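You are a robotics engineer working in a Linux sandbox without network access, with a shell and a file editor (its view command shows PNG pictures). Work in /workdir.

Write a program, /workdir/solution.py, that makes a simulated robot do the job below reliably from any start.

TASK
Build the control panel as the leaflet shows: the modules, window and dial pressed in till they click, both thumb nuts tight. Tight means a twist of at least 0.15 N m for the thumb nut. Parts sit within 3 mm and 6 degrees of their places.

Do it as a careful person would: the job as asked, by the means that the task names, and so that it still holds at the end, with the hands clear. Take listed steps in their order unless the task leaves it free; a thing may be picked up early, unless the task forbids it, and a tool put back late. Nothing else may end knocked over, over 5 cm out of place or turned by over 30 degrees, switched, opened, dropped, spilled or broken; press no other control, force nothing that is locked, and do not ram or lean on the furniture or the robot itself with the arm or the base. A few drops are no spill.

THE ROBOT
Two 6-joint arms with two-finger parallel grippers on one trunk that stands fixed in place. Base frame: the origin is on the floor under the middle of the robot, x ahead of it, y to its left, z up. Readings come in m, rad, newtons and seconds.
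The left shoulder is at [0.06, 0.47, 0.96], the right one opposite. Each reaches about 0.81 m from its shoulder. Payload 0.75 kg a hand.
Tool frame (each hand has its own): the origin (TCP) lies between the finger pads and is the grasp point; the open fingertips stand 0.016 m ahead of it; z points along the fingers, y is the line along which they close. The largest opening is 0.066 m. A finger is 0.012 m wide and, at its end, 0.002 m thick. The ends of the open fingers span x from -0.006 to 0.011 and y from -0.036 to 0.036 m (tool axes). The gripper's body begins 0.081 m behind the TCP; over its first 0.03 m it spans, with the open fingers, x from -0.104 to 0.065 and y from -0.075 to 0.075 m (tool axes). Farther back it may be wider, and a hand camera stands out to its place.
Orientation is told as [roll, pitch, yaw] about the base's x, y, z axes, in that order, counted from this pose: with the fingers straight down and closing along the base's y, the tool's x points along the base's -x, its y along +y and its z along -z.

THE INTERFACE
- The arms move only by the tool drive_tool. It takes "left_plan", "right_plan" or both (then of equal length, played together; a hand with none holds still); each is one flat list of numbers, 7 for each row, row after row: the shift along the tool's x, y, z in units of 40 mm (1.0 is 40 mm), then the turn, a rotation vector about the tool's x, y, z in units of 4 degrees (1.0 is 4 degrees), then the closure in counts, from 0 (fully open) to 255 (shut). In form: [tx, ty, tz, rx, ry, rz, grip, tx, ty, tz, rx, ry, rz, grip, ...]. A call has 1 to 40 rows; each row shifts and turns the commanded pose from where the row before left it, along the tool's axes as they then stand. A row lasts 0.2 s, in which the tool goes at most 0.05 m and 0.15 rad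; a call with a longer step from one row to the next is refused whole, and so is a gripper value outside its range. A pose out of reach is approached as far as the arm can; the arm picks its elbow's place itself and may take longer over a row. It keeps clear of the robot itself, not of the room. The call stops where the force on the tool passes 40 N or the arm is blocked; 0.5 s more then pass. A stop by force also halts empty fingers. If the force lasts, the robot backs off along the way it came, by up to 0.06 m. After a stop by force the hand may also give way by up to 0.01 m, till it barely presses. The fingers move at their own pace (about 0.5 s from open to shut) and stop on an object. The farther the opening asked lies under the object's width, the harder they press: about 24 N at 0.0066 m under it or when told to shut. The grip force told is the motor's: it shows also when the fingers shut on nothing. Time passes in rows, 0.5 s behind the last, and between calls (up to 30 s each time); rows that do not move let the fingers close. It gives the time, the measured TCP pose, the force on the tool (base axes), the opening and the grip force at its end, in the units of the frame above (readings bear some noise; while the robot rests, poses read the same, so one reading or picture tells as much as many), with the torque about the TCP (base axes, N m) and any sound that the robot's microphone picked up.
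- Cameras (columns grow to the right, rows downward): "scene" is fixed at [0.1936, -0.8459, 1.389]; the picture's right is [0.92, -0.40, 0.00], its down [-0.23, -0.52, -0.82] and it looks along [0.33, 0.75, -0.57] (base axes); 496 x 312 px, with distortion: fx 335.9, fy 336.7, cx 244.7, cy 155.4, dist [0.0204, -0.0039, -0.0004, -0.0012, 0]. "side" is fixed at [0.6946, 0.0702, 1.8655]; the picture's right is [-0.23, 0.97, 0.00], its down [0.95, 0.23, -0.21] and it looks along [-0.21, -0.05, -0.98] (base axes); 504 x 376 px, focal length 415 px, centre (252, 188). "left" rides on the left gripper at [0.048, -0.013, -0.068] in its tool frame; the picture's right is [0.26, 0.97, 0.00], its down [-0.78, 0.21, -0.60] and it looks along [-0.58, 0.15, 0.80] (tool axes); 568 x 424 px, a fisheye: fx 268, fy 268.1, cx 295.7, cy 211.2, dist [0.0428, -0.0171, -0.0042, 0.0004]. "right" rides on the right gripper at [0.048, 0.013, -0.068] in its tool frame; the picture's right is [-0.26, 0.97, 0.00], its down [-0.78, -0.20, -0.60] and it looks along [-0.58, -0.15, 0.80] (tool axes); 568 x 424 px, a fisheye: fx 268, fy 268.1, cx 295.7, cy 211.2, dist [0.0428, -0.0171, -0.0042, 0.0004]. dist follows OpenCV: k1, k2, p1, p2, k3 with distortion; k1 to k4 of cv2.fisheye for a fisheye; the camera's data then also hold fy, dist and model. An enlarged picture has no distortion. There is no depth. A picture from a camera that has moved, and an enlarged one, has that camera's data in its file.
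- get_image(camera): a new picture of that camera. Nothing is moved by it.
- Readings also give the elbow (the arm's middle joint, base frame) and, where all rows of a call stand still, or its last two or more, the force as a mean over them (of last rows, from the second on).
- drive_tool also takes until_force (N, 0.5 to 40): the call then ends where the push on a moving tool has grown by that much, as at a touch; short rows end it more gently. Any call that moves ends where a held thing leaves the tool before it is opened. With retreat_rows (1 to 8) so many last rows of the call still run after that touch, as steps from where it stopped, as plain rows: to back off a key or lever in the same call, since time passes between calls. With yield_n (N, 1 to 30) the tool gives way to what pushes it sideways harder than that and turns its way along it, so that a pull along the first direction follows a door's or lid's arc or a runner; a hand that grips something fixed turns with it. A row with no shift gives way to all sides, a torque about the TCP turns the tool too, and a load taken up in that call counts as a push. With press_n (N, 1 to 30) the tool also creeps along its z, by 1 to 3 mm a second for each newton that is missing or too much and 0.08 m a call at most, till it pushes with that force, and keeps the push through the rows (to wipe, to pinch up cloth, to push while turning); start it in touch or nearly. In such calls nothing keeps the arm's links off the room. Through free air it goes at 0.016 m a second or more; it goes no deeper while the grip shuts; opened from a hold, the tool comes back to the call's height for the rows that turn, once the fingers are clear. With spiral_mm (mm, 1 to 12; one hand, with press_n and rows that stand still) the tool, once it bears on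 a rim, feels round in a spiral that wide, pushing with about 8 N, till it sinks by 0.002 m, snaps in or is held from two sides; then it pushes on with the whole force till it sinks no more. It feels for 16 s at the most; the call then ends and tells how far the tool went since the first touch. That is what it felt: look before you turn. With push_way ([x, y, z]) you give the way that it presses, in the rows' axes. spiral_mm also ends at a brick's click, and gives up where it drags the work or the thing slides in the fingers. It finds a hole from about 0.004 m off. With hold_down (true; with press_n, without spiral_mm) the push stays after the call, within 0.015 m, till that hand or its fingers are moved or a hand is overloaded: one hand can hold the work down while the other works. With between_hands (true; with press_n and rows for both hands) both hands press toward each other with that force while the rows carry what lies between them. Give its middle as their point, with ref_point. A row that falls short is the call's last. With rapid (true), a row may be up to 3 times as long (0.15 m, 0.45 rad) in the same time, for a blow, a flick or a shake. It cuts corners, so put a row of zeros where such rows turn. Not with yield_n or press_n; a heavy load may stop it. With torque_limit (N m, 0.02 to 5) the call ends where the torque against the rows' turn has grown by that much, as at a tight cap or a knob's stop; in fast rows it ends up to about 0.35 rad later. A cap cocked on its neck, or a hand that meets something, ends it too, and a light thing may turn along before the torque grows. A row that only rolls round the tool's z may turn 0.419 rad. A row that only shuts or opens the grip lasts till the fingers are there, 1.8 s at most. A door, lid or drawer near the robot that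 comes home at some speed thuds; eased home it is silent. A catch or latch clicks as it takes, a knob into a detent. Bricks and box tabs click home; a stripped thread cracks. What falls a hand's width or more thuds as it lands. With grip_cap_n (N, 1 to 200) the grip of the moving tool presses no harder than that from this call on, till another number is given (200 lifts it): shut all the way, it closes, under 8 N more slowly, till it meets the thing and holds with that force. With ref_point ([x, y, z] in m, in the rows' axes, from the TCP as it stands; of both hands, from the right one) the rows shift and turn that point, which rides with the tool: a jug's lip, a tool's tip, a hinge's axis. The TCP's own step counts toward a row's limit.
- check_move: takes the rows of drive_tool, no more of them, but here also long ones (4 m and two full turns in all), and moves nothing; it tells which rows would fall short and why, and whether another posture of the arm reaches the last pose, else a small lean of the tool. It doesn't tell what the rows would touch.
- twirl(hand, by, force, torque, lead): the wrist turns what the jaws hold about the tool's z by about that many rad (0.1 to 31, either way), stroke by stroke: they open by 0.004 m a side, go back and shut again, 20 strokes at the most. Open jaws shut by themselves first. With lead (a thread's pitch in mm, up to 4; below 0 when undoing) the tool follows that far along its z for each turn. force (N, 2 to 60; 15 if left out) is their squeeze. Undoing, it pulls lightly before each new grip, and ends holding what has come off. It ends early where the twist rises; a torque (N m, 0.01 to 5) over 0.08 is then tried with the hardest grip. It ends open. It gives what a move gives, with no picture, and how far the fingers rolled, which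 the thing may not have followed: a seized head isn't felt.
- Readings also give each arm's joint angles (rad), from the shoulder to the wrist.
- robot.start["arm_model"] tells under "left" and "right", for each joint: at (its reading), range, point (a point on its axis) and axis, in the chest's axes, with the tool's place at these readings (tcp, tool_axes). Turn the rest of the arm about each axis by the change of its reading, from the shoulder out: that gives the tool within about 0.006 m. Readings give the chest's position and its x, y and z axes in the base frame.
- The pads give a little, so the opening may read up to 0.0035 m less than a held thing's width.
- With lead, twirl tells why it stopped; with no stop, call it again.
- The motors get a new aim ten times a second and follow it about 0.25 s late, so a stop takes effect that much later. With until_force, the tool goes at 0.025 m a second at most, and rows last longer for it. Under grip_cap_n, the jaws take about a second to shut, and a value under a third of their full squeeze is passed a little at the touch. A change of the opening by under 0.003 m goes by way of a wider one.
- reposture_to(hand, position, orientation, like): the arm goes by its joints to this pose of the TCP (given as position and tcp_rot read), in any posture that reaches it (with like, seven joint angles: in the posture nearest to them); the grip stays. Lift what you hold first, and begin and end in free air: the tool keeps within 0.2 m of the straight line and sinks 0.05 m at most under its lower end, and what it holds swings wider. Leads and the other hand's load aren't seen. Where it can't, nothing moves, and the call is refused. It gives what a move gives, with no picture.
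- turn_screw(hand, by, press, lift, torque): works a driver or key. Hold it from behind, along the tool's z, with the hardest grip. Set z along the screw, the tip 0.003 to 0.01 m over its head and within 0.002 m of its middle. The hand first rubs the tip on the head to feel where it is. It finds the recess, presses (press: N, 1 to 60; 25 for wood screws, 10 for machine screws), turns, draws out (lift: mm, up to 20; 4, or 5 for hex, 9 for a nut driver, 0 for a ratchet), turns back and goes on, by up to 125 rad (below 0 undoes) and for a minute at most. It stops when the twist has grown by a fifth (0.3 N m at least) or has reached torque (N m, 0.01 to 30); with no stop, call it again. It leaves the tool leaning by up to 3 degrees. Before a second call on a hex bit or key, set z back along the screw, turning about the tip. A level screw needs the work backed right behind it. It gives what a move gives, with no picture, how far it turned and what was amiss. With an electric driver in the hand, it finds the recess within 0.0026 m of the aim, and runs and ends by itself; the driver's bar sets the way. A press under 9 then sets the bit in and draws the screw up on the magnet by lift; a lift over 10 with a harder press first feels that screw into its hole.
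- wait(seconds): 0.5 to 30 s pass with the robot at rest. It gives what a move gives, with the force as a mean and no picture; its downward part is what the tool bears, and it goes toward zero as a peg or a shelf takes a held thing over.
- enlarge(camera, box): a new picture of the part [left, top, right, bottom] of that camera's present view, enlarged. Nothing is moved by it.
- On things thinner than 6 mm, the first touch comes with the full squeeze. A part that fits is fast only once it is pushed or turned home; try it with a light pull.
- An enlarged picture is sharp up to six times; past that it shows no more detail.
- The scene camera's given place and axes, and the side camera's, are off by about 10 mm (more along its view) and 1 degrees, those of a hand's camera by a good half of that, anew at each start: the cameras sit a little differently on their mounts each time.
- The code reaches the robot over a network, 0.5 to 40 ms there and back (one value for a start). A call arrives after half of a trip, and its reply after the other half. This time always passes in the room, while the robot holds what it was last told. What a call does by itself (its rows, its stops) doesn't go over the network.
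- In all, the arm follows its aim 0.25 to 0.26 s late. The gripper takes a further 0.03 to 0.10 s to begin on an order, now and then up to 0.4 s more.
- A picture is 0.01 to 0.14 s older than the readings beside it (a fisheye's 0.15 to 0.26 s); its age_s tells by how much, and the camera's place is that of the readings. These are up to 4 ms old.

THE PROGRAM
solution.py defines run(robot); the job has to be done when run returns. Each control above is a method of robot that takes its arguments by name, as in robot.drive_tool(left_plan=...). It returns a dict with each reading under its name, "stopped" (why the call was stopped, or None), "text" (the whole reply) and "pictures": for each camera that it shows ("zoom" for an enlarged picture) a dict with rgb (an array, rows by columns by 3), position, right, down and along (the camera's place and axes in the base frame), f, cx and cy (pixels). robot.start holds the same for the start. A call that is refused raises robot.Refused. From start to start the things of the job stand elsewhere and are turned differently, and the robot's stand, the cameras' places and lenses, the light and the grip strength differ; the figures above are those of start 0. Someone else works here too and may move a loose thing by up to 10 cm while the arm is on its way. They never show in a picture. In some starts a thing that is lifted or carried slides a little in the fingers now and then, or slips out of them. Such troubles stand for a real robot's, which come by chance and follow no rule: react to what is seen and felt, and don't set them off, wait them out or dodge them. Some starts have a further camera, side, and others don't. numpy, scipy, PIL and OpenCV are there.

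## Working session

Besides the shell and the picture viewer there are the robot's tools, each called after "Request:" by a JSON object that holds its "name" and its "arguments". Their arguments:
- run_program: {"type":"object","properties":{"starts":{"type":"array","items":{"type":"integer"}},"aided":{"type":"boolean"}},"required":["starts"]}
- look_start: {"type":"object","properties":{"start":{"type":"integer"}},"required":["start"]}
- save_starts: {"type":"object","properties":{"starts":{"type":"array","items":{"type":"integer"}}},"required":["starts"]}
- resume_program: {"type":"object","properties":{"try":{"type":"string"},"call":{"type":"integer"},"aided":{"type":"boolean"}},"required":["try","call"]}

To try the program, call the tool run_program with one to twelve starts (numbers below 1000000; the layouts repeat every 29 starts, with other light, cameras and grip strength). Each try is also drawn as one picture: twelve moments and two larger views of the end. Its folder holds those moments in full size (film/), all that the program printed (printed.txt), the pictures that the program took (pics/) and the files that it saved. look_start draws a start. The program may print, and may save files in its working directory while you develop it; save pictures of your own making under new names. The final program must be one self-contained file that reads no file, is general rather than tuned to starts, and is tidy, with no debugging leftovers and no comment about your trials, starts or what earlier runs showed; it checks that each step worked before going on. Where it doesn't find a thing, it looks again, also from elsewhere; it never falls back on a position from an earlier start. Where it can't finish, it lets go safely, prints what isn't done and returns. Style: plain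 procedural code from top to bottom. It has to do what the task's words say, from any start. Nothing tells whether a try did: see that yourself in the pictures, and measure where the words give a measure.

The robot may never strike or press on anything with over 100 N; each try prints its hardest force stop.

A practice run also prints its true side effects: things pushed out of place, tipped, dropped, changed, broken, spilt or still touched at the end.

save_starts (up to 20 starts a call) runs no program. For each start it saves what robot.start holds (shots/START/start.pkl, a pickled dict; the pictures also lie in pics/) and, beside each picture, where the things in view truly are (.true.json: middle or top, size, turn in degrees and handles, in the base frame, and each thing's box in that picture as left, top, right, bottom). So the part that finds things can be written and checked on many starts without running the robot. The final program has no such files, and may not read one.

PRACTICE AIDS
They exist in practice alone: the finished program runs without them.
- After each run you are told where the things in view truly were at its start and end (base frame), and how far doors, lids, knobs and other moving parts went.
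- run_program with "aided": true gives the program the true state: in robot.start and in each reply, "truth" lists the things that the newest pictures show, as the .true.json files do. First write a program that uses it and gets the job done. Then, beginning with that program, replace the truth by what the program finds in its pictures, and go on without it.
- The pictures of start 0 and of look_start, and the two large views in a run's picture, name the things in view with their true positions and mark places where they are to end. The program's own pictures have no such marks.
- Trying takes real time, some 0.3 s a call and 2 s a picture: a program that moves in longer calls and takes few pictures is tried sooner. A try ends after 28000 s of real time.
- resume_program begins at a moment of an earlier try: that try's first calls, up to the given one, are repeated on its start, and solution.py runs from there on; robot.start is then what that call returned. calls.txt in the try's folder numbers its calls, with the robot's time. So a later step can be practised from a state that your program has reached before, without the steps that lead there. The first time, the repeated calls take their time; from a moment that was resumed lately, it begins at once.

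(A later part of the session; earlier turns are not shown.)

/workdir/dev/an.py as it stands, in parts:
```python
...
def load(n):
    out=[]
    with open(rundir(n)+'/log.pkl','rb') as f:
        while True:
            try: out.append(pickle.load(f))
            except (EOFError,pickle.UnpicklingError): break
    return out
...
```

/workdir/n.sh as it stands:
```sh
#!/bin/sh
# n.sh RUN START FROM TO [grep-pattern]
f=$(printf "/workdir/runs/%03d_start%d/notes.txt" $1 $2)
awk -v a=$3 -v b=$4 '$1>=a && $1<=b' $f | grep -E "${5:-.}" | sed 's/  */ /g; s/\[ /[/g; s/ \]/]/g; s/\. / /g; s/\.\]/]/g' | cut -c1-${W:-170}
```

```bash
cd /workdir; cat src/75_nuts.py src/80_job.py src/45_planning.py
```

```text
# ---------------------------------------------------------------- the thumb nuts

STROKE = 2.75
UPRIGHT_SPAN = 0.565
TIGHT = 0.18


def on_axis(arm, axis, twist, spot):
    """The tool's pose with a spot of its own at that point of the nut's axis, and as upright as the reach allows."""
    outward = (axis - arm["shoulder"]) * [1, 1, 0]
    lean = np.cross(-Z, unit(outward)) * max(0, np.linalg.norm(outward) - UPRIGHT_SPAN - 3 * MM) / TOOL_LENGTH
    pose = posed(arm, axis, lean, twist)
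    return shifted(pose, axis - carry(pose, spot))


def grip_nut(bench, arm, nut):
    """Looks where the nut is now, and shuts the fingers on it. Gives the point of its axis between the pads."""
    view = look(arm, middle_of(nut), 0.035)
    score, pose = recognise(view, nut, [frame(None, nut["pose"][:3, 3] + z * MM * Z) for z in (0, -3, 3)], 9)
    note(" nut", score, pose[:3, 3] / MM)
    show(view, NUT, pose, (), score)
    if score < 0.5:
        raise RuntimeError("the thumb nut can't be made out on its stud")
    place_panel(bench, shifted(bench["things"][0]["pose"], (pose[:3, 3] - nut["pose"][:3, 3]) * [1, 1, 0]))
    nut["pose"], axis = pose, carry(pose, 8 * MM * Z)
    approach(arm, on_axis(arm, axis, STROKE, PAD - MM * X), 1.2)
    set_gap(arm, 0)
    drive(arm, [], 3)
    if abs(arm["gap"] - 21 * MM) > 3 * MM:
        raise RuntimeError("the fingers missed the thumb nut")
    return axis


def count_high(torques):
    """How many of the torques exceed the wrist's friction, which most of them show, by a tight nut's twist."""
    return np.sum(np.array(torques) > min(np.median(torques), 0.16) + TIGHT)


def turn_nut(arm, axis, torques):
    """One stroke of the wrist, pressing down so that the panel stays put. Adds the torques that it reads."""
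    spot = carry(inverse(tool_pose(arm)), axis) * X + PAD * Z
    axis, twist, rows = carry(tool_pose(arm), spot), STROKE, 3
    while twist > -STROKE:
        twists = np.maximum(twist - 0.265 * np.arange(1, rows + 1), -STROKE)
        reply = push(arm, [(on_axis(arm, axis, twist, spot), -10 * Z) for twist in twists], rapid=True)
        torques.append(reply[arm["name"] + "_torque"][2])
        twist, height = twists[-1], carry(tool_pose(arm), spot)[2]
        note("  turn", twist, (carry(tool_pose(arm), spot) - axis) / MM, torques[-1], arm["gap"] / MM)
        if count_high(torques) >= 3:
            break
        slipping = twist < 1.5 and height < axis[2] - 1.5 * MM
        axis[2], rows = height, 1 if slipping or count_high(torques) else rows
    return twist


def screw_down(bench, nut):
    """Runs the nut down its stud stroke by stroke, till the wrist has felt the twist of a tight nut three times."""
    arm = min(bench["arms"], key=lambda arm: np.linalg.norm(middle_of(nut) - arm["shoulder"]))
    gap, torques = opening(22 * MM, 7), []
    set_gap(arm, gap)
    travel(bench, arm, on_axis(arm, middle_of(nut) + 0.025 * Z, STROKE, PAD))
    try:
        for _ in range(12):
            axis = grip_nut(bench, arm, nut)
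            twist = turn_nut(arm, axis, torques)
            if count_high(torques) >= 3:
                return
            relax(arm)
            set_gap(arm, gap)
            drive(arm, [], 2)
            twists = np.linspace(twist, STROKE, 16)
            push(arm, [(on_axis(arm, axis + 3 * MM * Z, twist, PAD), np.zeros(3)) for twist in twists], 2, rapid=True)
        raise RuntimeError("the thumb nut doesn't get tight")
    finally:
        release(bench, arm, gap)


# ---------------------------------------------------------------- the job

def handiest_place(bench, seats, leeway):
    """Where the panel can be slid to so that the seats lie best in reach, and how much better that is."""
    housing = bench["things"][0]
    pose, station = housing["pose"], bench["station"]
    heights = height_map(bench, [thing for thing in bench["things"] if thing["seat"] is not None])
    room = cv2.distanceTransform((np.abs(heights - station[2, 3]) < MM).astype(np.uint8), cv2.DIST_L2, 3) * CELL
    border = carry(pose, rim(HOUSING["solids"][0]["section"], 4 * MM)[0])
    x, y = np.mgrid[-0.25:0.251:0.005, -0.06:0.031:0.005].reshape(2, -1)
    shifts = np.vstack([np.zeros(3), np.c_[x, y, 0 * x] @ station[:3, :3].T])
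    spots = carry(pose, np.array(seats) * MM) + shifts[:, None]
    spans = np.min([np.linalg.norm((spots - arm["shoulder"])[..., :2], axis=2) for arm in bench["arms"]], 0)
    costs = ((np.maximum(spans - UPRIGHT_SPAN, 0) / leeway) ** 2).mean(1) + np.linalg.norm(shifts, axis=1) / 0.2
    needed = min(room[cells(border)].min() - MM, 8 * MM)
    for i in np.argsort(costs):
        if room[cells(border + np.linspace(0, shifts[i], 30)[:, None])].min() >= needed:
            return shifted(pose, shifts[i]), costs[0] - costs[i]


def slide_panel(bench, target):
    """Grips a bare stud, or a nut that isn't tight yet, and slides the panel toward the target pose."""
    housing, loose = bench["things"][0], []
    housing["pinches"] = []
    for x, y in POST_SPOTS:
        stud = carry(housing["pose"], np.array([x, y, 42]) * MM)
        nuts = [nut for nut in things_named(bench, "thumb nut")
                if nut["pose"] is not None and np.linalg.norm(middle_of(nut) - stud) < 0.012]
        if not nuts or nuts[0]["seat"] is None:
            housing["pinches"].append(((x, y, 45), ANY_WAY, 22, 0) if nuts else ((x, y, 38.5), ANY_WAY, 6, 0))
            loose += nuts
    grips = grips_of(housing)[0]
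    way = np.linalg.norm((target @ grips - housing["pose"] @ grips)[:, :2, 3], axis=1)
    onward = np.array([strain(arm, target @ grips) for arm in bench["arms"]]) + (way.max() - way) / 0.003
    choice = best_grip(bench, housing, onward, danger_zones(height_map(bench, [housing, *loose])))
    if choice["cost"] >= 80:
        raise RuntimeError("the panel's studs are out of reach")
    arm = choice["arm"]
    note(" slide panel", arm["name"], choice["cost"], difference(target, housing["pose"]) / U)
    grasp(bench, housing, choice)
    start = housing["pose"]
    end = nudged(start, difference(target, start) * [1, 1, 0, 0, 0, 1])
    try:
        move(arm, end @ inverse(start) @ tool_pose(arm), pace=0.15)
        place_panel(bench, end)
    finally:
        release(bench, arm, choice["gap"])
    find_panel(bench)
    for nut in loose:
        nut["pose"] = housing["pose"] @ inverse(start) @ nut["pose"]
    note(" slid panel", difference(target, housing["pose"]) / U)


def bring_into_reach(bench, seats, leeway):
    for _ in range(4):
        target, gain = handiest_place(bench, seats, leeway)
        if gain < 0.15:
            break
        slide_panel(bench, target)


def is_seated(bench, thing, seat):
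    """Whether the part, which has just been looked at, is in its seat; a nut may still be up its stud."""
    if np.linalg.norm(difference(thing["pose"], bench["things"][0]["pose"] @ seat)[:3]) > 0.03:
        return False
    if is_large(thing):
        off = inverse(bench["things"][0]["pose"] @ seat) @ thing["pose"]
        note(" seated?", difference(off, np.eye(4)) / U)
        return abs(yaw_of(off)) < 10 * DEG and np.abs(carry(off, thing["model"]["corners"][::2])[:, 2]).max() < 5 * MM
    view = look(nearest_arm(bench, middle_of(thing)), middle_of(thing), 0.14)
    if not sight_panel(bench, view):
        find_panel(bench)
    goal = min(goals_of(bench, thing, seat), key=lambda goal: np.linalg.norm(difference(thing["pose"], goal)[3:]))
    if thing["name"] == "thumb nut":
        goal = shifted(goal, np.clip(thing["pose"][2, 3] - goal[2, 3], 0, 6 * MM) * Z)
    sight, miss = unit(middle_of(thing) - view["pose"][:3, 3]), middle_of(thing) - carry(goal, thing["model"]["middle"])
    angles = np.abs(difference(thing["pose"], goal)[3:]) / DEG
    note(" seated?", miss / MM, angles)
    return (np.linalg.norm(miss - 0.55 * (miss @ sight) * sight) < 3 * MM and np.hypot(*angles[:2]) < 8
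            and (angles[2] < 4.5 or len(thing["alike"]) >= 24))


def press_home(bench, parts, spot):
    """While a click is missing presses these parts, then, if one has popped, the fitted ones nearest to the spot."""
    fitted = [thing for thing in bench["things"] if thing["seat"] is not None and "pop" in bench["sounds"]]
    if panel_top(bench)["model"] is FASCIA:
        fitted = [thing for thing in fitted if thing["model"] is SELECTOR and "due" not in bench["sounds"]]
    for thing in parts + sorted(fitted, key=lambda thing: np.linalg.norm(middle_of(thing) - spot)):
        for _ in range(3):
            heard = len(bench["sounds"])
            if thing["name"] in CLICKING and clicks_missing(bench):
                tap(bench, thing)
            if len(bench["sounds"]) == heard:
                break


def is_done(bench, thing, seat):
    """Looks for the part, and if it is in its seat, makes it fast. Tells whether that has come about."""
    name, sounds, spot = thing["name"], bench["sounds"], carry(bench["things"][0]["pose"], seat[:3, 3])
    if has_clicked(bench):
        return True
    find(bench, thing)
    if not is_seated(bench, thing, seat):
        if name == "dial" and np.linalg.norm(middle_of(thing) - spot) > 0.05:
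            press_home(bench, [], spot)
            sounds.clear()
        return False
    if name == "thumb nut":
        screw_down(bench, thing)
    elif not is_large(thing):
        sounds += ["due"] * (name == "dial" and "due" not in sounds)
        press_home(bench, [thing], spot)
    return sounds != ["due"]


def fit_part(bench, number):
    """Does one step of the leaflet, looking and trying again till it is done."""
    name, place = STEPS[number]
    seat = frame(None, np.array(place) * MM)
    spot = carry(bench["things"][0]["pose"], seat[:3, 3])
    loose = [thing for thing in things_named(bench, name) if thing["seat"] is None]
    thing = min(loose, key=lambda t: 9 if t["pose"] is None else np.linalg.norm(middle_of(t) - spot))
    bench["sounds"][:] = ["due"] * (name in CLICKING and name != "dial")
    for attempt in range(8):
        try:
            note("STEP", number, name, attempt, "call", calls(bench))
            if name == "thumb nut":
                bring_into_reach(bench, [place], 0.015)
            elif number == 1:
                bring_into_reach(bench, [place for _, place in STEPS], 0.07)
            if is_done(bench, thing, seat):
                thing["seat"] = seat
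                place_panel(bench, panel_top(bench)["pose"] @ inverse(panel_top(bench)["seat"]))
                note("DONE", name, bench["sounds"])
                return
            carry_toward_seat(bench, thing, seat)
        except RuntimeError as trouble:
            note("TROUBLE", str(trouble)[:150])
            with suppress(RuntimeError):
                let_go(bench)
                if "panel" in str(trouble):
                    find_panel(bench)
    raise LookupError(f"the {name} doesn't get into its seat")


def run(robot):
    robot = Log(robot)
    bench = take_stock(robot)
    find_front(bench)
    for number in ONLY:
        try:
            fit_part(bench, number)
        except LookupError as trouble:
            note("GIVE UP", trouble)
            if number == 0 or robot.last["time"] > 1900:
                break
    for arm in bench["arms"]:
        park(arm)


# ---------------------------------------------------------------- room to move

CELL = 1.5 * MM
MAP_CORNER = np.array([0.1, -0.9])
MAP_SPOTS = MAP_CORNER + CELL * np.moveaxis(np.mgrid[:600, :1200], 0, -1)
PAD = np.array([3, 0, 12.5]) * MM
# Corners of a finger in the tool's frame, y counted from its pad: at its tip, then farther back.
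FINGER = np.array([[-1.06, 0, 14.85], [9.0, 0, 14.85], [8.8, 2.1, 14.85], [-1.06, 2.1, 14.85],
                   [-13.5, 3.4, -20], [16, 3.4, -20], [15.7, 17.6, -20], [-13.5, 17.6, -20]]) * MM
FINGER_SKIN = np.array([point for ring in np.linspace(FINGER[:4], 1.5 * FINGER[4:] - 0.5 * FINGER[:4], 17) for k in range(4)
                        for point in np.linspace(ring[k], ring[k - 1], 2 + int(np.abs(ring[k] - ring[k - 1]).max() / 0.0045))[1:]])
KNUCKLE = np.array([[-13.5, 3.4, -20], [16, 3.4, -20], [19, 14, -26], [19, 45, -26], [27, 45, -42],
                    [27, 12, -42], [-26, 7, -55], [22, 7, -55], [-20, 45, -55]]) * MM
PALM = np.array([(x, y, z) for x, z in ((-104, -81), (-110, -111), (-40, -81), (65, -81), (75, -111))
                 for y in (-75, -45, -15, 15, 45, 75)] + [(60, -15, -62), (60, 15, -62)]) * MM


def pivoted(vector):
    """A turn about the point between the pads, in the tool's frame."""
    return frame(turn(vector), PAD - turn(vector) @ PAD)


def on_finger(points, side, gap):
    return (points + gap / 2 * Y) * [1, side, 1]


def hand_points(gap):
    """Points on the outside of the hand, in the tool's frame."""
    return np.vstack([on_finger(FINGER_SKIN, -1, gap), on_finger(FINGER_SKIN, 1, gap), PALM])


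def cells(points):
    index = np.round((points[..., :2] - MAP_CORNER) / CELL).astype(int).clip(0, np.array(MAP_SPOTS.shape[:2]) - 1)
    return index[..., 0], index[..., 1]


def stamp(heights, model, pose):
    """Raises a map of heights by a model."""
    rows, columns = cells(carry(pose, model["corners"]))
    box = np.s_[rows.min():rows.max() + 1, columns.min():columns.max() + 1]
    tops = top_heights(model, pose, MAP_SPOTS[box].reshape(-1, 2))
    heights[box] = np.maximum(heights[box], tops.reshape(heights[box].shape))


def height_map(bench, without=()):
    """The heights of the bench and of all that is known to lie on it, apart from the given things."""
    heights = bench["fixtures"].copy()
    for thing in bench["things"]:
        if thing["pose"] is not None and not any(thing is other for other in without):
            stamp(heights, thing["model"], thing["pose"])
    return heights


def widened(heights, margin):
    size = 2 * round(margin * MM / CELL) + 1
    return cv2.dilate(heights, cv2.getStructuringElement(cv2.MORPH_ELLIPSE, (size, size)))


def danger_zones(heights):
    """Maps to keep above, each with the cost of a millimetre below it."""
    return [(heights, 2.0), (widened(heights, 3), 0.35), (widened(heights, 7.5), 0.08)]


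def crowding(zones, tool, gap):
    """The cost of the hand's nearness to other things."""
    points = carry(tool, hand_points(gap))
    points[-len(PALM):, 2] -= 5 * MM
    index = cells(points)
    return sum(cost * np.clip((heights[index] - points[:, 2]).max() / MM, 0, 6 + 10 * cost) for heights, cost in zones)


# ---------------------------------------------------------------- planning grips and stopovers

STOPOVER_COST = 2.5
HOPELESS = 1e3


def strain(arm, tools, shifts=np.zeros(3)):
    """The cost of holding the tool at each of these poses, moved by the shifts."""
    side, along = tools[..., :3, 0], tools[..., :3, 2]
    wrist = tools[..., :3, 3] - TOOL_LENGTH * along - arm["shoulder"] + shifts
    span = np.hypot(wrist[..., 0], wrist[..., 1])
    length = np.hypot(span, wrist[..., 2])
    rise, crook = np.arctan2(wrist[..., 2], span), np.arccos(np.minimum(length / ARM_LENGTH, 1))
    forearm = wrist * (np.cos(rise - crook) / span)[..., None]
    forearm[..., 2] = np.sin(rise - crook)
    bend = np.arccos((forearm * along).sum(-1).clip(-1, 1)) / DEG
    roll = np.abs(np.arctan2((forearm * tools[..., :3, 1]).sum(-1), -(forearm * side).sum(-1))) / DEG
    lean = np.arccos((-along[..., 2]).clip(-1, 1)) / DEG
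    excess = ((length - 0.574) / 0.012, (0.26 - span) / 0.025, (18 - (rise + crook) / DEG) / 3, (35 - bend) / 10,
              (bend - 105) / 7, (roll - 135) / 10, np.minimum(0.19 - wrist[..., 0], -0.02 - wrist[..., 2]) / 0.015,
              (0.16 - np.linalg.norm(from_rack(arm, tools, shifts), axis=-1)) / 0.01)
    return (lean / 25) ** 2 + (roll / 220) ** 2 + sum(np.maximum(e, 0) ** 4 for e in excess)


def grips_of(thing):
    """All ways to grip a thing: the tool's poses in its frame, and the widths and drawbacks."""
    tools, details = [], []
    for middle, yaws, width, drawback in thing["pinches"]:
        for yaw in yaws:
            for pitch in np.arange(-180, 180, 10 if len(yaws) > 2 else 5):
                rotation = turn(Z * yaw * DEG) @ turn(Y * pitch * DEG) @ TOOL_DOWN
                tools.append(frame(rotation, np.array(middle) * MM - rotation @ PAD))
                details.append((width * MM, drawback))
    return np.array(tools), *np.transpose(details)


def stopovers(bench, thing, heights):
    """Where the thing could be put down: for each of some poses, the shifts that give room, and their costs."""
    model, station = thing["model"], bench["station"]
    large = model["radius"] > 0.1
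    x, y = np.mgrid[-0.4:0.41:0.03, -0.2:0.09:0.03].reshape(2, -1)
    spots = np.vstack([carry(station, np.c_[x, y, 0 * x]), thing["origin"][:3, 3]])
    floor = bench["fixtures"] if large else ground(station, MAP_SPOTS)
    free = (heights < floor + MM) & (heights < station[2, 3] + 0.012) & (large | (floor > station[2, 3] - MM))
    room = cv2.distanceTransform(free.astype(np.uint8), cv2.DIST_L2, 3) * CELL
    upright = thing["origin"][2, 2] > 0.7
    result = []
    for up in [Z] if upright else [Z, X, -X, Y, -Y][:5 if thing["folds"] == 1 else 4 if thing["folds"] else 2]:
        for yaw in np.arange(0, 1 if up[2] and len(thing["alike"]) >= 24 else 360, 15) * DEG + yaw_of(thing["origin"]):
            pose = resting(model, turn(Z * yaw) @ upward(up), np.zeros(2), 0)
            low, high = model["corners"][[0, -1]]
            body = np.stack(np.meshgrid(*map(np.linspace, low, high, (model["size"] / 0.009).astype(int) + 2)), -1)
            index = cells(spots[:, None] + carry(pose, body.reshape(-1, 3)))
            margins = room[index].min(1)
            shifts = np.c_[spots[:, :2], floor[index].max(1)]
            costs = ((0.008 if large else 0.016) / (margins + 1e-4)) ** 2
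            costs += 3 * (floor[index] < station[2, 3] - MM).mean(1) + 2 * (model["size"] @ np.abs(up) > 0.04)
            if (costs < 4).any():
                result.append((pose, shifts[costs < 4], costs[costs < 4]))
    return result


def opening(width, play):
    return min(width + 2 * play * MM, FULL_GAP)


def seating_costs(arm, thing, goals, grips, widths, zones):
    """For each grip the cost of bringing the thing to the handiest of the goals, and which one that is."""
    tools = goals[:, None] @ grips
    costs = 1.5 * strain(arm, tools)
    for i, j in np.argwhere(costs < 15):
        costs[i, j] += crowding(zones, shifted(tools[i, j], 2.5 * MM * Z), opening(widths[j], 2))
    return np.where(costs < 15, costs, HOPELESS).min(0), costs.argmin(0)


def plan_route(bench, thing, goals):
    """The cheapest way to get the thing to a goal, by way of stopovers where one grip can't do it.

    Gives the first grip, and the stopovers with what it costs to go on from each.
    """
    arms, heights = bench["arms"], height_map(bench, [thing])
    zones = danger_zones(heights)
    grips, widths, drawbacks = grips_of(thing)
    some_goals = goals if len(goals) < 24 else goals[:1]
    onward = np.array([seating_costs(arm, thing, some_goals, grips, widths, zones)[0] for arm in arms]) + drawbacks
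    stops = []
    for pose, shifts, costs in stopovers(bench, thing, heights):
        tools = pose @ grips
        usable = np.flatnonzero((tools[:, 2, :3] @ PALM.T).min(1) + tools[:, 2, 3] > 3 * MM)
        holding = np.array([strain(arm, tools[usable], shifts[:, None]) for arm in arms])
        if len(usable):
            stops.append({"pose": pose, "shifts": shifts, "costs": costs, "usable": usable, "holding": holding})
    for _ in range(4):
        for stop in stops:
            usable, holding = stop["usable"], stop["holding"]
            stop["onward"] = (holding + onward[:, None, usable]).min((0, 2)) + stop["costs"] + STOPOVER_COST
            through = (holding + stop["onward"][:, None]).min(1) + drawbacks[usable]
            onward[:, usable] = np.minimum(onward[:, usable], through)
    return best_grip(bench, thing, onward, danger_zones(height_map(bench)) if is_large(thing) else zones), stops


def best_grip(bench, thing, onward, zones):
    """The cheapest grip on the thing as it lies. Where need be the hand is canted, and the thing gives way."""
    grips, widths, _ = grips_of(thing)
    cants = np.arange(-30, 31, 7.5)
    tools = thing["pose"] @ grips[:, None] @ np.array([pivoted(X * cant * DEG) for cant in cants])
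    costs = np.array([strain(arm, tools) for arm in bench["arms"]]) + onward[..., None] + np.abs(cants) / 5
    best = {"cost": HOPELESS}
    for k, i, j in np.transpose(np.unravel_index(np.argsort(costs, axis=None)[:1500], costs.shape)):
        if costs[k, i, j] > best["cost"]:
            break
        failures = sum(np.exp(-np.sum((tools[i, j, :3, :3] - tried) ** 2) / 0.3) for tried in thing["failed"])
        for play, drawback in ((8, 0), (4.5, 0.5)):
            gap = opening(widths[i], play)
            for rise in (0, 2):
                tool = shifted(tools[i, j], rise * MM * Z)
                cost = costs[k, i, j] + 2 * failures + drawback + rise / 3 + crowding(zones, tool, gap)
                if cost < best["cost"]:
                    best = {"cost": cost, "arm": bench["arms"][k], "reach": inverse(thing["pose"]) @ tool,
                            "grip": grips[i], "width": widths[i], "gap": gap}
    return best


def best_stopover(bench, hold, stops):
    """The cheapest stopover for the thing in the hand: its cost and the thing's pose there."""
    thing, options = hold["thing"], []
    for stop in stops:
        poses = stop["pose"] @ thing["alike"][::1 + thing["reversible"]]
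        costs = strain(hold["arm"], poses @ hold["grip"], stop["shifts"][:, None]) + stop["onward"][:, None]
        options += [(costs[i, j], shifted(poses[j], stop["shifts"][i])) for i, j in enumerate(costs.argmin(1))]
    zones, gap = danger_zones(height_map(bench, [thing])), opening(hold["width"], 5)
    options = [(cost + crowding(zones, pose @ hold["grip"], gap), pose)
               for cost, pose in sorted(options, key=lambda o: o[0])[:300]]
    return min(options, key=lambda o: o[0], default=(HOPELESS, thing["origin"]))
```

```bash
cd /workdir; cat src/60_knowing.py; cat src/20_parts.py | sed -n 60,129p
```

```text
# ---------------------------------------------------------------- keeping track of the things

def new_thing(name, pose=None):
    return dict(KINDS[name], name=name, pose=pose, seat=None, handled=False, failed=[])


def things_named(bench, name):
    return [thing for thing in bench["things"] if thing["name"] == name]


def middle_of(thing):
    return carry(thing["pose"], thing["model"]["middle"])


def is_large(thing):
    return thing["model"]["radius"] > 0.1


def neighbours(bench, thing, pose):
    """The things that may hide some of the thing at that pose."""
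    return [(other["model"], other["pose"]) for other in bench["things"]
            if other is not thing and other["pose"] is not None
            and np.linalg.norm(other["pose"][:3, 3] - pose[:3, 3]) < thing["model"]["radius"] + other["model"]["radius"] + 0.04]


def nearest_arm(bench, point):
    return min(bench["arms"], key=lambda arm: np.linalg.norm(point - arm["shoulder"])
               + 0.3 * np.linalg.norm(point - tool_pose(arm)[:3, 3]))


def travel(bench, arm, pose):
    """Takes the tool and its load over all obstacles to the pose, or as near above it as there is room."""
    for other in bench["arms"]:
        if other is not arm:
            park(other)
    hold, start = bench["hold"], tool_pose(arm)
    points = np.vstack([hand_points(gap) for gap in (arm["gap"], FULL_GAP * (1 - arm["grip"] / 255))])
    if hold:
        points = np.vstack([points, carry(inverse(hold["grip"]), hold["thing"]["model"]["skin"])])
    heights = widened(height_map(bench, [hold["thing"]] if hold else []), 15)
    heights = np.maximum(heights, bench["station"][2, 3] + 0.022)

    def least_height(tool):
        spots = carry(tool, points)
        return tool[2, 3] + (heights[cells(spots)] - spots[:, 2]).max()

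    top = max(least_height(tool) for tool in between(arm, start, pose, 0.4)) + 0.018
    over = [shifted(tool, max(top - tool[2, 3], 0) * Z) for tool in (start, pose)]
    move(arm, *over, pose, rest=2)
    if np.linalg.norm(difference(pose, tool_pose(arm))[:3]) > 8 * MM:
        note(" astray", difference(pose, tool_pose(arm)) / U)
        arm["in step"] = False
        move(arm, pose, rest=2)
    if hold:
        hold["thing"]["pose"] = tool_pose(arm) @ inverse(hold["grip"])


def look_at(bench, arm, target, distance, margin, twist=0.0, lean=-5.0):
    """Takes an open hand's camera to about that distance from the target, and looks."""
    heights = widened(height_map(bench), 15)
    for distance in distance + np.arange(0, 0.1, 0.01):
        pose = viewpoint(arm, target, distance, twist, lean, slant=17)
        points = carry(pose, hand_points(FULL_GAP))
        if (points[:, 2] > heights[cells(points)] + 0.012).all():
            break
    set_gap(arm, FULL_GAP)
    travel(bench, arm, pose)
    return look(arm, target, margin)


def survey(bench, shift=0.0, twist=0.0):
    """Pictures of the whole bench from above."""
    targets = [carry(bench["station"], np.array([x + shift, y, 0]))
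               for x in np.arange(-0.45, 0.5, 0.18) for y in (-0.13, 0.04)]
    views = []
    for arm in bench["arms"][::-1]:
        for target in sorted((t for t in targets if t[1] * arm["shoulder"][1] > 0), key=lambda t: abs(t[1])):
            x, y, _ = target - arm["shoulder"]
            views.append(look_at(bench, arm, target, 0.29, 0.16, twist - np.arctan2(y, x) / DEG))
    return views


def is_taken(bench, thing, pose):
    """Whether something else is known to be where the thing is guessed to be."""
    middle = carry(pose, thing["model"]["middle"])
    x, y, _ = carry(inverse(bench["station"]), middle)
    if y < -0.27 or bench["fixtures"][cells(middle)] > bench["station"][2, 3] + 0.012:
        return True
    if any(np.hypot(*(body["section"][0][:2] - [x, y])) < 4 * MM for body in STATION["solids"]):
        return True
    if any(name == thing["name"] and np.linalg.norm((spot - middle)[:2]) < 0.01 for name, spot in bench["mistakes"]):
        return True
    return not is_large(thing) and any(
        (np.abs(carry(inverse(other["pose"]), middle) - other["model"]["middle"]) < other["model"]["size"] / 2
         + 0.02 * np.abs(other["pose"][2, :3])).all()
        for other in bench["things"] if other["pose"] is not None and not (thing["handled"] and is_large(other)))


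def search(bench, views, things):
    """Gives the things the most convincing poses that the views show for them."""
    options = []
    for name in dict.fromkeys(thing["name"] for thing in things):
        alike, guesses = [thing for thing in things if thing["name"] == name], []
        thing = alike[0]
        for score, pose in scan([views] if is_large(thing) else [[view] for view in views], thing, bench["station"]):
            known = any(np.linalg.norm(difference(pose, other)[:3]) < 8 * MM for _, other in guesses)
            if len(guesses) < len(alike) + 7 and not known and not is_taken(bench, thing, pose):
                guesses.append((score, pose))
        for score, guess in guesses[:1 if is_large(thing) else None]:
            support, pose = (1, guess) if is_large(thing) else identify(views, thing, guess, neighbours(bench, thing, guess))
            if score + support > 1.3:
                options.append((score + support + 0.4 * (thing["model"]["radius"] > 0.02), alike, pose))
    for score, alike, pose in sorted(options, key=lambda option: -option[0]):
        thing = next((thing for thing in alike if thing["pose"] is None), None)
        if thing and not is_taken(bench, thing, pose):
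            thing["pose"] = pose
            note(" search", thing["name"], score, middle_of(thing) / MM)


def take_stock(robot):
    """Calibrates the arms, and finds the station and the things on it."""
    arms = [make_arm(robot, name) for name in ("right", "left")]
    board = calibrate_arms(arms)
    station = frame(turn(-Z * np.pi / 2), board[:3, 3] + [0.137, 0, -0.009])
    bench = {"arms": arms, "station": station, "hold": None, "mistakes": [], "sounds": [],
             "fixtures": np.full(MAP_SPOTS.shape[:2], station[2, 3], np.float32),
             "things": [new_thing("housing"), new_thing("circuit board", board)] + [new_thing(s[0]) for s in STEPS[1:]]}
    for arm in arms:
        arm["rack"], arm["sounds"] = station @ RACK_CORNER, bench["sounds"]
    views = survey(bench)
    station = bench["station"] = scan([views], KINDS["station"], station, np.arange(-110, -70, 0.5) * DEG)[0][1]
    bench["fixtures"] = ground(station, MAP_SPOTS).astype(np.float32)
    stamp(bench["fixtures"], STATION, station)
    stamp(bench["fixtures"], LEAFLET, station @ LEAFLET_STAND)
    x, y = np.mgrid[-0.44:0.44:0.01, -0.21:0.1:0.01].reshape(2, -1)
    mat = carry(station, np.c_[x, y, 0 * x][np.abs(x) > 0.16])
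    for arm in arms:
        arm["rack"] = station @ RACK_CORNER
        seen = [(view, pixels_of(view, mat)) for view in views if view["white"] is arm["white"]]
        colours = np.log(np.vstack([sample(v["smooth"], p[None])[0, in_sight(v, p)] for v, p in seen]) + 6)
        arm["white"][:] = np.median(colours - colours[:, 1:2], 0) + np.percentile(colours[:, 1], 70)
        note("arm", arm["errors"][:6] / DEG, arm["errors"][6:] / U, np.exp(arm["white"]))
    for large in (True, False):
        search(bench, views, [t for t in bench["things"] if t["pose"] is None and is_large(t) == large])
    return bench


def close_guesses(thing, pose, thorough):
    """The poses to try for a thing that lies about where the pose is."""
    model = thing["model"]
    if is_large(thing):
        tilts = (0, -3, 3, -6, 6, -10, 10)[:7 if thorough else 3]
        return [nudged(pose, np.r_[rise * MM * Z, pose[:3, :3] @ [2 * a, b, yaw] * DEG])
                for rise in (0, 7, -7) for a in tilts for b in tilts for yaw in (0, -1.5, 1.5)]
    spot, foot = carry(pose, model["middle"]), carry(pose, model["skin"])[:, 2].min()
    return [pose] + [resting(model, rotation, spot, foot) for rotation in orientations(thing, 15 if thorough else 90)]


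def tidied(thing, pose):
    """Of the poses that look alike, one with its top up, and if it is round, with its y level."""
    if thing["reversible"] and pose[2, 2] < 0:
        pose = reoriented(thing["model"], pose, pose[:3, :3] @ turn(np.pi * X))
    if len(thing["alike"]) >= 24:
        pose = pose @ frame(turn(Z * np.arctan2(pose[2, 1], pose[2, 0])))
    return pose


def with_dot(view, pose):
    """The buzzer's pose with its top at the end that has the light dot, or None if neither end shows."""
    facing = unit(view["pose"][:3, 3] - pose[:3, 3]) @ pose[:3, 2]
    ends = [pose, reoriented(BUZZER, pose, pose[:3, :3] @ turn(np.pi * X))][::1 if facing > 0 else -1]
    ring = rim((np.array([0, 0, 1, 1]), True), 0.4)[0]
    spots = (np.array([0.6, 3.6])[:, None, None] * ring + 15 * Z) * MM
    dot, face = np.median(np.log(sample(view["smooth"], pixels_of(view, carry(ends[0], spots))).mean(2) + 6), axis=1)
    note(" dot", facing, dot - face)
    return ends[int(dot - face < 0.15)] if abs(facing) > 0.3 else None


def grounded(bench, view, thing, pose):
    """The pose slid along the line of sight so that the thing neither floats nor sinks into the bench."""
    skin = carry(pose, thing["model"]["skin"])
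    floating = (skin[:, 2] - widened(height_map(bench, [thing]), 6)[cells(skin)]).min() - 3 * MM
    sunk = ground(bench["station"], skin + 0.01 * unit(skin - pose[:3, 3])).min() - skin[:, 2].min() - 4 * MM
    sight = view["pose"][:3, 3] - pose[:3, 3]
    return shifted(pose, sight / sight[2] * (max(sunk, 0) - max(floating, 0)))


def examine(bench, thing):
    """Looks closely at where the thing should be, if need be from several sides. Tells whether it is there."""
    arm, pose, radius, earlier = nearest_arm(bench, middle_of(thing)), thing["pose"], thing["model"]["radius"], []
    for twist, lean in ((0, 0), (70, 12), (-70, 12), (0, 22)):
        view = look_at(bench, arm, carry(pose, thing["model"]["middle"]), 0.14 + 0.7 * radius, radius + 0.022, twist, lean)
        others = neighbours(bench, thing, pose)
        score, found = recognise(view, thing, close_guesses(thing, pose, False), 12, others)
        if score < 0.75:
            score, found = max((score, found), recognise(view, thing, close_guesses(thing, pose, True), 12, others),
                               key=lambda r: r[0] + 0.06 * (r[1] is found))
        found = with_dot(view, found) if thing["name"] == "buzzer" else found
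        if found is None:
            continue
        found = tidied(thing, found if is_large(thing) else grounded(bench, view, thing, found))
        note(" examine", thing["name"], arm["name"], score, (carry(found, thing["model"]["middle"]) - middle_of(thing)) / MM,
             "tilt", np.arccos(found[2, 2]) / DEG, "foot", (carry(found, thing["model"]["skin"])[:, 2].min() - bench["station"][2, 3]) / MM)
        show(view, thing["model"], found, others, score)
        agreed = any(np.linalg.norm(found[:3, 3] - other[:3, 3]) < 5 * MM and found[:3, 2] @ other[:3, 2] > 0.98 for other in earlier)
        if score > 0.72 and found[2, 2] > 0.98 or score > (0.72 if is_large(thing) else 0.55) and agreed:
            thing["pose"] = found
            return True
        if score > 0.55:
            earlier += [reoriented(thing["model"], found, (found @ other)[:3, :3]) for other in thing["alike"][:2]]
            pose = found
    return False


def find(bench, thing):
    """Makes sure of the thing's pose: looks where it was, then round there, then over the whole bench."""
    last = None if thing["pose"] is None else middle_of(thing)
    if last is not None and examine(bench, thing):
        return
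    for attempt in range(last is None, 3):
        if attempt:
            views = survey(bench, 0.09 * attempt - 0.135, 60 * attempt - 90)
        else:
            last[2] = bench["station"][2, 3]
            views = [look_at(bench, nearest_arm(bench, last), last, 0.27, 0.16, twist) for twist in (-45, 45)]
        bench["mistakes"] = []
        for _ in range(2):
            thing["pose"] = None
            search(bench, views, [thing])
            if thing["pose"] is None:
                break
            if examine(bench, thing):
                return
            bench["mistakes"].append((thing["name"], middle_of(thing)))
    thing["pose"] = None
    raise LookupError(f"the {thing['name']} isn't found")


def place_panel(bench, pose):
    """Moves the housing and all that is fitted to it."""
    for thing in bench["things"]:
        if thing["seat"] is not None:
            thing["pose"] = pose @ thing["seat"]


def panel_top(bench):
    """The uppermost large part of the panel."""
    return [thing for thing in bench["things"] if thing["seat"] is not None and is_large(thing)][-1]


def sight_panel(bench, view):
    """Brings the panel's pose up to date from a view. Tells whether the view shows it."""
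    top = panel_top(bench)
    others = neighbours(bench, top, top["pose"])
    level = frame(turn(Z * yaw_of(top["pose"])), top["pose"][:3, 3])
    for shift, angle, needed in ((7, 1.5, 0.75), (24, 9, 0.55)):
        found = seek(view, top["model"], level, shift, angle, others, 0.3)
        note(" panel", found["share"], difference(found["pose"], level) / U)
        doubt = np.linalg.inv(found["information"] + np.linalg.inv(spread(10, [0.3, 0.3, 1])))
        if found["share"] > needed and np.trace(doubt[:3, :3]) < (1.5 * MM) ** 2 and found["pose"][2, 2] > 0.999:
            place_panel(bench, found["pose"] @ inverse(top["seat"]))
            show(view, top["model"], found["pose"], others, found["share"])
            return True
    show(view, top["model"], found["pose"], others, found["share"])
    return False


def find_panel(bench):
    """Looks at the panel from above, and seeks it if it has been moved. Gives the view."""
    top = panel_top(bench)
    for twist in (0, 60, -60):
        view = look_at(bench, nearest_arm(bench, middle_of(top)), middle_of(top), 0.26, 0.2, twist)
        if sight_panel(bench, view):
            return view
        yaws = yaw_of(top["pose"]) + np.arange(-45, 45, 1.5) * DEG
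        for score, pose in scan([[view]], top, shifted(bench["station"], top["seat"][2, 3] * Z), yaws)[:1]:
            if score > 0.6:
                place_panel(bench, pose @ inverse(top["seat"]))
    raise LookupError("the housing isn't found")


def find_front(bench):
    """Turns the housing's frame so that its front is the long wall with the light label."""
    housing = bench["things"][0]
    find(bench, housing)
    if housing["pose"][0, 1] < 0:
        housing["pose"] = housing["pose"] @ frame(turn(np.pi * Z))
    x, z = np.mgrid[-60:61:2, 6:15:2] * MM
    wall = carry(housing["pose"], np.dstack([x, 0 * x - 51 * MM, z]))
    view = look_at(bench, nearest_arm(bench, wall[30, 2]), wall[30, 2], 0.2, 0.08, lean=25)
    light = np.log(sample(view["smooth"], pixels_of(view, wall)).mean(2) + 6)
    contrast = np.median(light[np.abs(x) < 0.024]) - np.median(light[np.abs(x) > 0.032])
    note(" label", contrast)
    housing["seat"] = np.eye(4)
    if contrast < 0.2:
        housing["pose"] = housing["pose"] @ frame(turn(np.pi * Z))
             prism(0, 0, 40, None, 1.5, 8.5, holes=[(0, 0, 6.8, None)]),
             prism(0, 0, 37, None, 8.5, 10, holes=[(0, 0, 8.3, None)], weight=(0.5, 0)))
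NUT = shape(0.8, prism(0, 0, 14, None, 0, 4.8, holes=[(0, 0, 6.6, None)], weight=(0, 0.5)),
            prism(0, 0, 22, None, 4.8, 15.2, weight=(1, 0.5)),
            prism(0, 0, 20.4, None, 15.2, 16, holes=[(0, 0, 6.6, None)], weight=(1, 0)))
DIAL = shape(1.5, prism(0, 0, 45.9, None, 0, 18.1, weight=(0.7, 1)), prism(0, 0, 42, None, 18.1, 20, weight=(0.2, 0)))
WINDOW = shape(1.5, prism(0, 0, 70.6, 22.6, 0, 3, weight=(0, 0.3)),
               prism(0, 0, 78, 32, 3, 10.5, 0.4, holes=[(0, 0, 68, 23)], weight=(1, 0.5)))
LEAFLET = shape(20, prism(0, 150, 440, 300, -4, 0))
RACK_CORNER = frame(None, np.array([600, 0, 0]) * MM)
LEAFLET_STAND = frame(turn(60 * DEG * X), np.array([-30, 116, 0]) * MM)


def kind(model, folds, colour, pinches=(), ups=(Z,), reversible=False):
    """A kind of thing. It looks the same in so many turns about its z, or in all if folds is 0.

    colour bounds its redness, blueness and lightness, as logarithms against the mat's.
    A pinch is a place to grip it: middle, the closing line's angles from its y, width, drawback.
    ups are the axes that may point upward while it lies about. A reversible thing has no top or bottom.
    """
    alike = [turn(Z * yaw) @ flip for yaw in np.linspace(0, 2 * np.pi, folds or 24, endpoint=False)
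             for flip in [np.eye(3), turn(np.pi * X)][:1 + reversible]]
    return {"model": model, "folds": folds, "colour": np.reshape(colour, (3, 2)), "pinches": pinches, "ups": ups,
            "reversible": reversible, "alike": np.array([frame(rotation) for rotation in alike])}


def box_pinches(width, depth, height):
    return [((0, 0, height), (90, 270), width, 0), ((0, 0, height), ACROSS, depth, 0)]


ACROSS, ANY_WAY = (0, 180), range(0, 360, 15)
PALE_GREY = (-0.04, 0.04, 0.035, 0.12, -1.0, 1.2)
BUTTON_PINCHES = [((0, 0, 20), ANY_WAY, 14, 0)]
KINDS = {
    "station": kind(STATION, 1, (-0.2, 0.2, -0.2, 0.2, -1.0, 1.0)),
    "housing": kind(HOUSING, 2, (-0.12, 0.04, 0.04, 0.2, -2.5, 0.0)),
    "circuit board": kind(BOARD, 1, (-2.0, -0.15, -1.0, -0.06, -2.0, 0.5),
                          [((x, -25, 7.5), range(half - 45, half + 46, 15), 19.7, abs(x) / 60)
                           for x in (-24, 4, 32) for half in ACROSS]),
    "fascia": kind(FASCIA, 1, (0.0, 0.06, -0.03, 0.05, -0.2, 1.2),
                   [((x, y, 10), ACROSS, width, drawback + x / 40)
                    for x in (13, 30) for y, width, drawback in ((41.4, 19.3, 0), (-21.4, 59.3, 1))]),
    "selector switch": kind(SELECTOR, 4, (0.225, 0.6, -0.7, -0.05, -1.8, 0.4),
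                            box_pinches(28, 28, 9) + [((0, 0, z), ANY_WAY, 6, z / 10 - 1) for z in (20, 29)], (Z, X)),
    "display": kind(DISPLAY, 1, (-0.25, 0.04, 0.04, 0.25, -3.5, 0.1),
                    [((x, 0, 11), ACROSS, 30, abs(x) / 25) for x in (-20, 0, 20)], (Z, Y)),
    "buzzer": kind(BUZZER, 0, (-0.14, 0.07, -0.01, 0.15, -3.5, -0.1), [((0, 0, 11), ANY_WAY, 14, 0)], (Z, X)),
    "coding plug": kind(PLUG, 2, (0.35, 0.85, -2.0, -0.17, -1.8, 0.7), box_pinches(18, 12, 11.5), (Z, X, Y), True),
    "relay": kind(RELAY, 2, (-2.0, -0.04, 0.22, 1.2, -2.0, 0.7), box_pinches(20, 15, 11), (Z, X, Y), True),
    "grey button": kind(BUTTON, 0, PALE_GREY, BUTTON_PINCHES, (Z, X), True),
    "green button": kind(BUTTON, 0, (-2.0, -0.3, -1.2, -0.18, -1.5, 0.8), BUTTON_PINCHES, (Z, X), True),
    "red button": kind(BUTTON, 0, (0.35, 2.0, -0.28, 0.15, -2.5, 0.5), BUTTON_PINCHES, (Z, X), True),
    "light ring": kind(RING, 0, (-0.16, -0.04, 0.05, 0.16, -0.7, 1.2), [((0, 0, 5.5), ANY_WAY, 40, 0)], (Z,), True),
    "thumb nut": kind(NUT, 0, (0.0, 0.14, -0.05, 0.11, -1.5, 1.2), [((0, 0, 9), ANY_WAY, 22, 0)], (Z, X)),
    "dial": dict(kind(DIAL, 0, PALE_GREY, [((0, 0, 11), ANY_WAY, 46, 0)]), alike=np.eye(4)[None]),
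    "window": kind(WINDOW, 2, (-0.25, 0.06, -0.08, 0.2, -3.5, -0.6),
                   [((x, 0, 7.5), ACROSS, 32, abs(x) / 25) for x in (-20, 0, 20)]),
}

# The leaflet's steps: the part, and its seat in the housing's frame in mm.
STEPS = [
    ("circuit board", (0, 0, 8)),
    ("selector switch", (-85, 0, 10)), ("display", (32, 20, 10)),
    ("buzzer", (-54, -29, 10)), ("coding plug", (124, -28, 10)), ("relay", (-122, 27, 10)), ("relay", (-122, -27, 10)),
    *[(colour + " button", (x, y, 10)) for colour, (x, y) in zip(["grey"] * 4 + ["green", "red"], BUTTON_SPOTS)],
    ("light ring", (-85, 0, 22)),
    ("fascia", (0, 0, 20)),
    *[("thumb nut", (x, y, 33)) for x, y in POST_SPOTS],
    ("dial", (-85, 0, 34)), ("window", (32, 20, 30)),
]
```

```bash
cd /workdir; python3 s.py 31 | cut -c1-260; cat dev/e19.py | head -80
```

```text
== start 31 (layout 2) t 1060 fails 0 
   0 circuit board @68 134s picks 4 slides 2  112: doesn't go into its seat
   5 relay @227 517s picks 3 slides 0  386: doesn't go into its seat 568: doesn't go into its seat 601:pop
   17 dial @698 70s picks 2 slides 0  775:pop
== start 35 (layout 6) t 383 fails 0 
   17 dial @208 66s picks 2 slides 0  280:pop
== start 37 (layout 8) t 441 fails 0 
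   13 light ring @206 30s picks 1 slides 0  224:pop
   17 dial @273 60s picks 2 slides 0  345:pop
== start 39 (layout 10) t 401 fails 0 
   17 dial @224 63s picks 2 slides 0  299:pop
== start 44 (layout 15) t 716 fails 0 
   13 light ring @299 35s picks 1 slides 0  322:pop
   14 fascia @337 165s picks 4 slides 2  397: isn't where it was S
   17 dial @439 45s picks 1 slides 0  468:pop
== start 51 (layout 22) t 570 fails 0 
   17 dial @273 131s picks 3 slides 0  291:pop 295:selector switch has come loose 333:pop 335:selector switch has come loose 408:pop
== start 53 (layout 24) t 573 fails 0 
   5 relay @151 56s picks 2 slides 0  190:pop
   17 dial @270 173s picks 3 slides 0  281:fingers missed  S 408:pop
== start 55 (layout 26) t 921 fails 2 
   1 selector switch @99 275s picks 2 slides 0  254: doesn't go into its seat
   13 light ring @318 57s picks 1 slides 0 FAIL ng isn't found 
   17 dial @450 242s picks 6 slides 0 FAIL  into its seat 462:pop 470:selector switch has come loose 512:pop 513:selector switch has come loose 557:pop 558:selector switch has come loose 571:something is in way 598:pop 603:selec
== start 56 (layout 27) t 390 fails 0 
   17 dial @219 59s picks 2 slides 0  280:pop

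real_fit=fit_part; real_done=is_done; real_release=release
def mode(bench): return int(bench['arms'][0]['robot'].start['left_position'][0]*1e4)%2
def state(arm):
    T={t['name']:t for t in arm['robot'].get_image(camera='side' if 'side' in arm['robot'].start['pictures'] else 'scene')['truth']}
    return ' '.join('%s%d/%d'%(k.split()[-1][:2],round((T[k]['foot_top_z'][0]-.749)*1e3),T[k]['tilt']) for k in T if re.search('board|selector',k))
def release(bench,arm,gap):
    h=bench['hold']
    if h and h['thing']['name']=='dial' and mode(bench) and np.linalg.norm(tool_pose(arm)[:2,3]-middle_of(things_named(bench,'selector switch')[0])[:2])<.015:
        t=tool_pose(arm); note('X SHOVE')
        for f in (2,3,4,6,9):
            if not clicks_missing(bench): push(arm,[(t@pivoted(X*f*DEG),0*Z)],1); note('X cant',f)
        push(arm,[(t,0*Z)],1)
    real_release(bench,arm,gap)
def fit_part(bench,number):
    if number==17 and int(bench['arms'][0]['robot'].start['left_position'][1]*1e4)%4==0:
        note('X YAWED'); things_named(bench,'dial')[0]['alike']=frame(turn(20*DEG*Z))[None]
    real_fit(bench,number)
    if number==17:
        dial=things_named(bench,'dial')[0]; seat=dial['seat']; dial['seat']=None; find(bench,dial); is_seated(bench,dial,seat); dial['seat']=seat
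        with suppress(RuntimeError):
            choice = best_grip(bench, dial, np.zeros((2,1)), danger_zones(height_map(bench, [dial]))); arm=choice['arm']; note('X GRASP'); grasp(bench,dial,choice)
            t=tool_pose(arm); move(arm,shifted(t,2*MM*Z),rest=2); note('X UP',state(arm)); move(arm,t,shifted(t,-MM*Z),rest=1); t=tool_pose(arm)
            c=carry(t,PAD)-20*MM*Z; ax=unit(t[:3,0]*[1,1,0]); n=len(bench['sounds'])
            for a in (5,9,13,17,0,-9,-17):
                if 'pop' in bench['sounds'][n:]: break
                R=turn(a*DEG*ax); push(arm,[(frame(R,c-R@c)@t,-2*Z)],1); note('X CANT',a,state(arm))
            move(arm,shifted(t,2*MM*Z),shifted(t,6*MM*Z),rest=2); note('X UP',state(arm)); move(arm,shifted(t,2*MM*Z),t,rest=1)
            real_release(bench,arm,choice['gap'])
ONLY=[0,1,5,13,14,17]
```

```bash
cd /workdir; W=110 ./n.sh 31 55 99 260 | head -70; cat tmp/lagfit.py
```

```text
99 examine circuit board right 0.91 [0.1 -0.8 0.6] tilt 0.69 foot 9.20
99 seated? [2.6 0.2 -0.1 0.3 0.4 -2.9]
99 DONE circuit board []
99 STEP 1 selector switch 0 call 99 t=171 cpu=60
101 examine selector switch right 0.86 [-0.4 -0.8 4.6] tilt 0.46 foot -0.67
101 plan left 2.17 lean 19.75 width 28.00 stretch 559.53
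104 hover 0.92 [3.6 0.4 -0.9 -0.1 -0 -0]
105 approach [-0.6 -1.5 1.5] [-3 -9 -6 -1 1 5]
106 approach [-1.6 1.3 -1.1] [8 -13 -10 -1 1 2]
107 approach [-0.6 -0.9 1.9] [7 -26 -3 3 2 -8]
108 gap 26.70 28.00
110 hold 0.84 [0.7 0.5 -3.3 -0.5 0.5 0]
110 seat cost 2.16 detour 5.37
112 hold 0.79 [0.2 -0.2 -0.9 0.2 -0.7 -0.1]
113 panel 0.91 [1.9 -3.5 -0.4 0.2 -0.3 -0]
114 approach [0.7 -3.4 3.2] [-3 -8 -12 -3 -4 7]
115 approach [-0 -1.4 2.7] [8 -10 -25 -4 2 3]
116 approach [0.4 -1.7 1.6] [6 -20 -19 0 -3 -9]
117 approach [-0.2 1.7 -1.5] [6 -33 -22 -2 7 -1]
118 approach [0.3 0.4 -1.4] [6 -5 -21 -7 4 4]
119 down 0 [-0.3 -0.3 4]
120 down 1 [-0.6 1.6 -0.6]
121 down 0 [0.7 0.1 -0.6]
122 down 1 [0.2 -0 -0.7]
123 down 2 [0.3 -0.3 -0.8]
124 down 3 [-0.7 -0.7 -0.6]
124 try selector switch 0.50 0 lean 20 -0.64 ['due']
126 approach [0.8 -0.7 0.8] [-2 -5 -13 0 4 5]
127 approach [0.9 -0.6 1.1] [-5 -6 -26 0 5 2]
128 approach [0.6 -0.5 0.9] [-4 -9 -20 -4 1 -2]
129 down 0 [-1.1 0.4 1.2]
130 down 1 [-1.7 3 -0.7]
131 down 0 [-0.7 1 -0]
132 down 1 [-2.2 3 -0.7]
133 down 0 [-0.9 1.5 -0.4]
134 down 1 [-1.8 1.5 -0.5]
135 down 2 [-2.7 1.9 -1]
136 down 3 [-0.5 1.1 -0.6]
136 try selector switch 2.20 0 lean 20 -0.65 ['due']
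138 approach [1 -0.9 2.3] [4 -9 -18 -4 1 6]
139 approach [0 -0.4 0] [4 -13 -10 -3 -7 8]
140 down 0 [0.9 -0.8 1.7]
141 down 0 [0.5 -1 0.4]
142 down 0 [1.1 -1 0.3]
143 down 1 [0.9 -1 0.3]
144 down 2 [0.5 0.5 -0.5]
145 down 0 [1.3 0.4 -0.1]
146 down 1 [0 0.3 -0.1]
147 down 2 [0.2 -0.3 -0.6]
148 down 3 [-0.2 0.4 -0.8]
148 try selector switch -1.20 0 lean 20 -0.83 ['due']
149 TRUE selector switch [-85.2 0.1] foot 13.00 yaw 91.00 tilt 2 housing [0.483, -0.074] -94.00
152 hold 0.87 [1.4 -0.5 0.2 1.4 2 -0.4]
153 panel 0.92 [1.6 -2.9 -0.2 0.1 -0.2 0.1]
154 approach [0.2 -4.8 1.9] [-1 1 -27 1 4 -0]
155 approach [1.9 -1.5 0.5] [5 3 -43 2 10 -7]
156 approach [1.8 -0 -0.5] [-1 1 -35 0 9 0]
157 approach [1 -0.9 0.2] [-6 -5 -24 -2 -0 6]
158 down 0 [0.3 1.2 0.8]
159 down 0 [0.5 0.9 0.4]
160 down 1 [-0.3 1 -0.5]
161 down 0 [0.9 0.7 -0.2]
162 down 1 [0.2 1.1 -0.3]
163 down 2 [-0 1.2 -0.3]
164 down 3 [-0.8 0.9 -0.1]
164 try selector switch 0.50 0 lean 18 -0.11 ['due']
166 approach [-1.1 -0.8 -1.8] [8 -3 -14 -5 1 10]
167 approach [-0 -0.6 -0.5] [6 -6 -20 -2 1 6]
168 down 0 [-1.5 -0.1 2.6]
169 down 1 [-3.3 1.4 0.1]
import sys,re,glob,numpy as np
np.set_printoptions(precision=1,suppress=True,linewidth=200)
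sys.path.insert(0,'dev'); from an import load
for d in sorted(glob.glob('runs/031_*'))+sorted(glob.glob('runs/030_*'))[:5]:
    L=load(d); R={'left':[],'right':[]}; prev=-9
    for l in open(d+'/notes.txt'):
        m=re.match(r'(\d+) +approach \[(.*?)\] \[(.*?)\]',l)
        if m:
            n=int(m.group(1))
            if n!=prev+1:
                name=[k for k in L[n][1] if 'plan' in k][0][:-5]; R[name].append(np.array((m.group(2)+' '+m.group(3)).split(),float))
            prev=n
    for k,v in R.items():
        if len(v)>4: v=np.array(v); print(d[5:],k[0],len(v),'z %.1f+-%.1f'%(np.median(v[:,2]),v[:,2].std()),'max %.1f min %.1f'%(v[:,2].max(),v[:,2].min()),'j2 %.0f+-%.0f'%(np.median(v[:,4]),v[:,4].std()),'j3 %.0f+-%.0f'%(np.median(v[:,5]),v[:,5].std()))
```

```bash
cd /workdir; cat > tmp/lag2.py <<'E'
import sys,re,glob,numpy as np,pickle
np.set_printoptions(precision=1,suppress=True,linewidth=200)
sys.path.insert(0,'dev'); from an import load
out=[]
for d in sorted(glob.glob('runs/031_*'))+sorted(glob.glob('runs/030_*'))+sorted(glob.glob('runs/029_*')):
    try: L=load(d)
    except Exception as e: continue
    prev=-9
    for l in open(d+'/notes.txt'):
        m=re.match(r'(\d+) +approach \[(.*?)\] \[(.*?)\]',l)
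        if m:
            n=int(m.group(1))
            if n>=len(L): break
            name=[k for k in L[n][1] if 'plan' in k][0][:-5]
            k=n-1
            while name+'_joint angles' not in L[k][2]: k-=1
            q1=np.array(L[n][2][name+'_joint angles'])[[0,1,3,4,5,6]]; q0=np.array(L[k][2][name+'_joint angles'])[[0,1,3,4,5,6]]
            p=np.array(L[n][2][name+'_position']); sh=np.array([.06,.47 if name=='left' else -.47,.96])
            out.append((d[5:],name,n,n!=prev+1,np.array(m.group(2).split(),float),np.array(m.group(3).split(),float),q0,q1,p-sh,L[n][2][name+'_finger_gap'],L[n][2][name+'_grip_force']))
            prev=n
pickle.dump(out,open('tmp/lag2.pkl','wb')); print(len(out))
E
time python3 tmp/lag2.py
```

```text
4281
real	0m5.923s
user	0m3.422s
sys	0m0.271s
```

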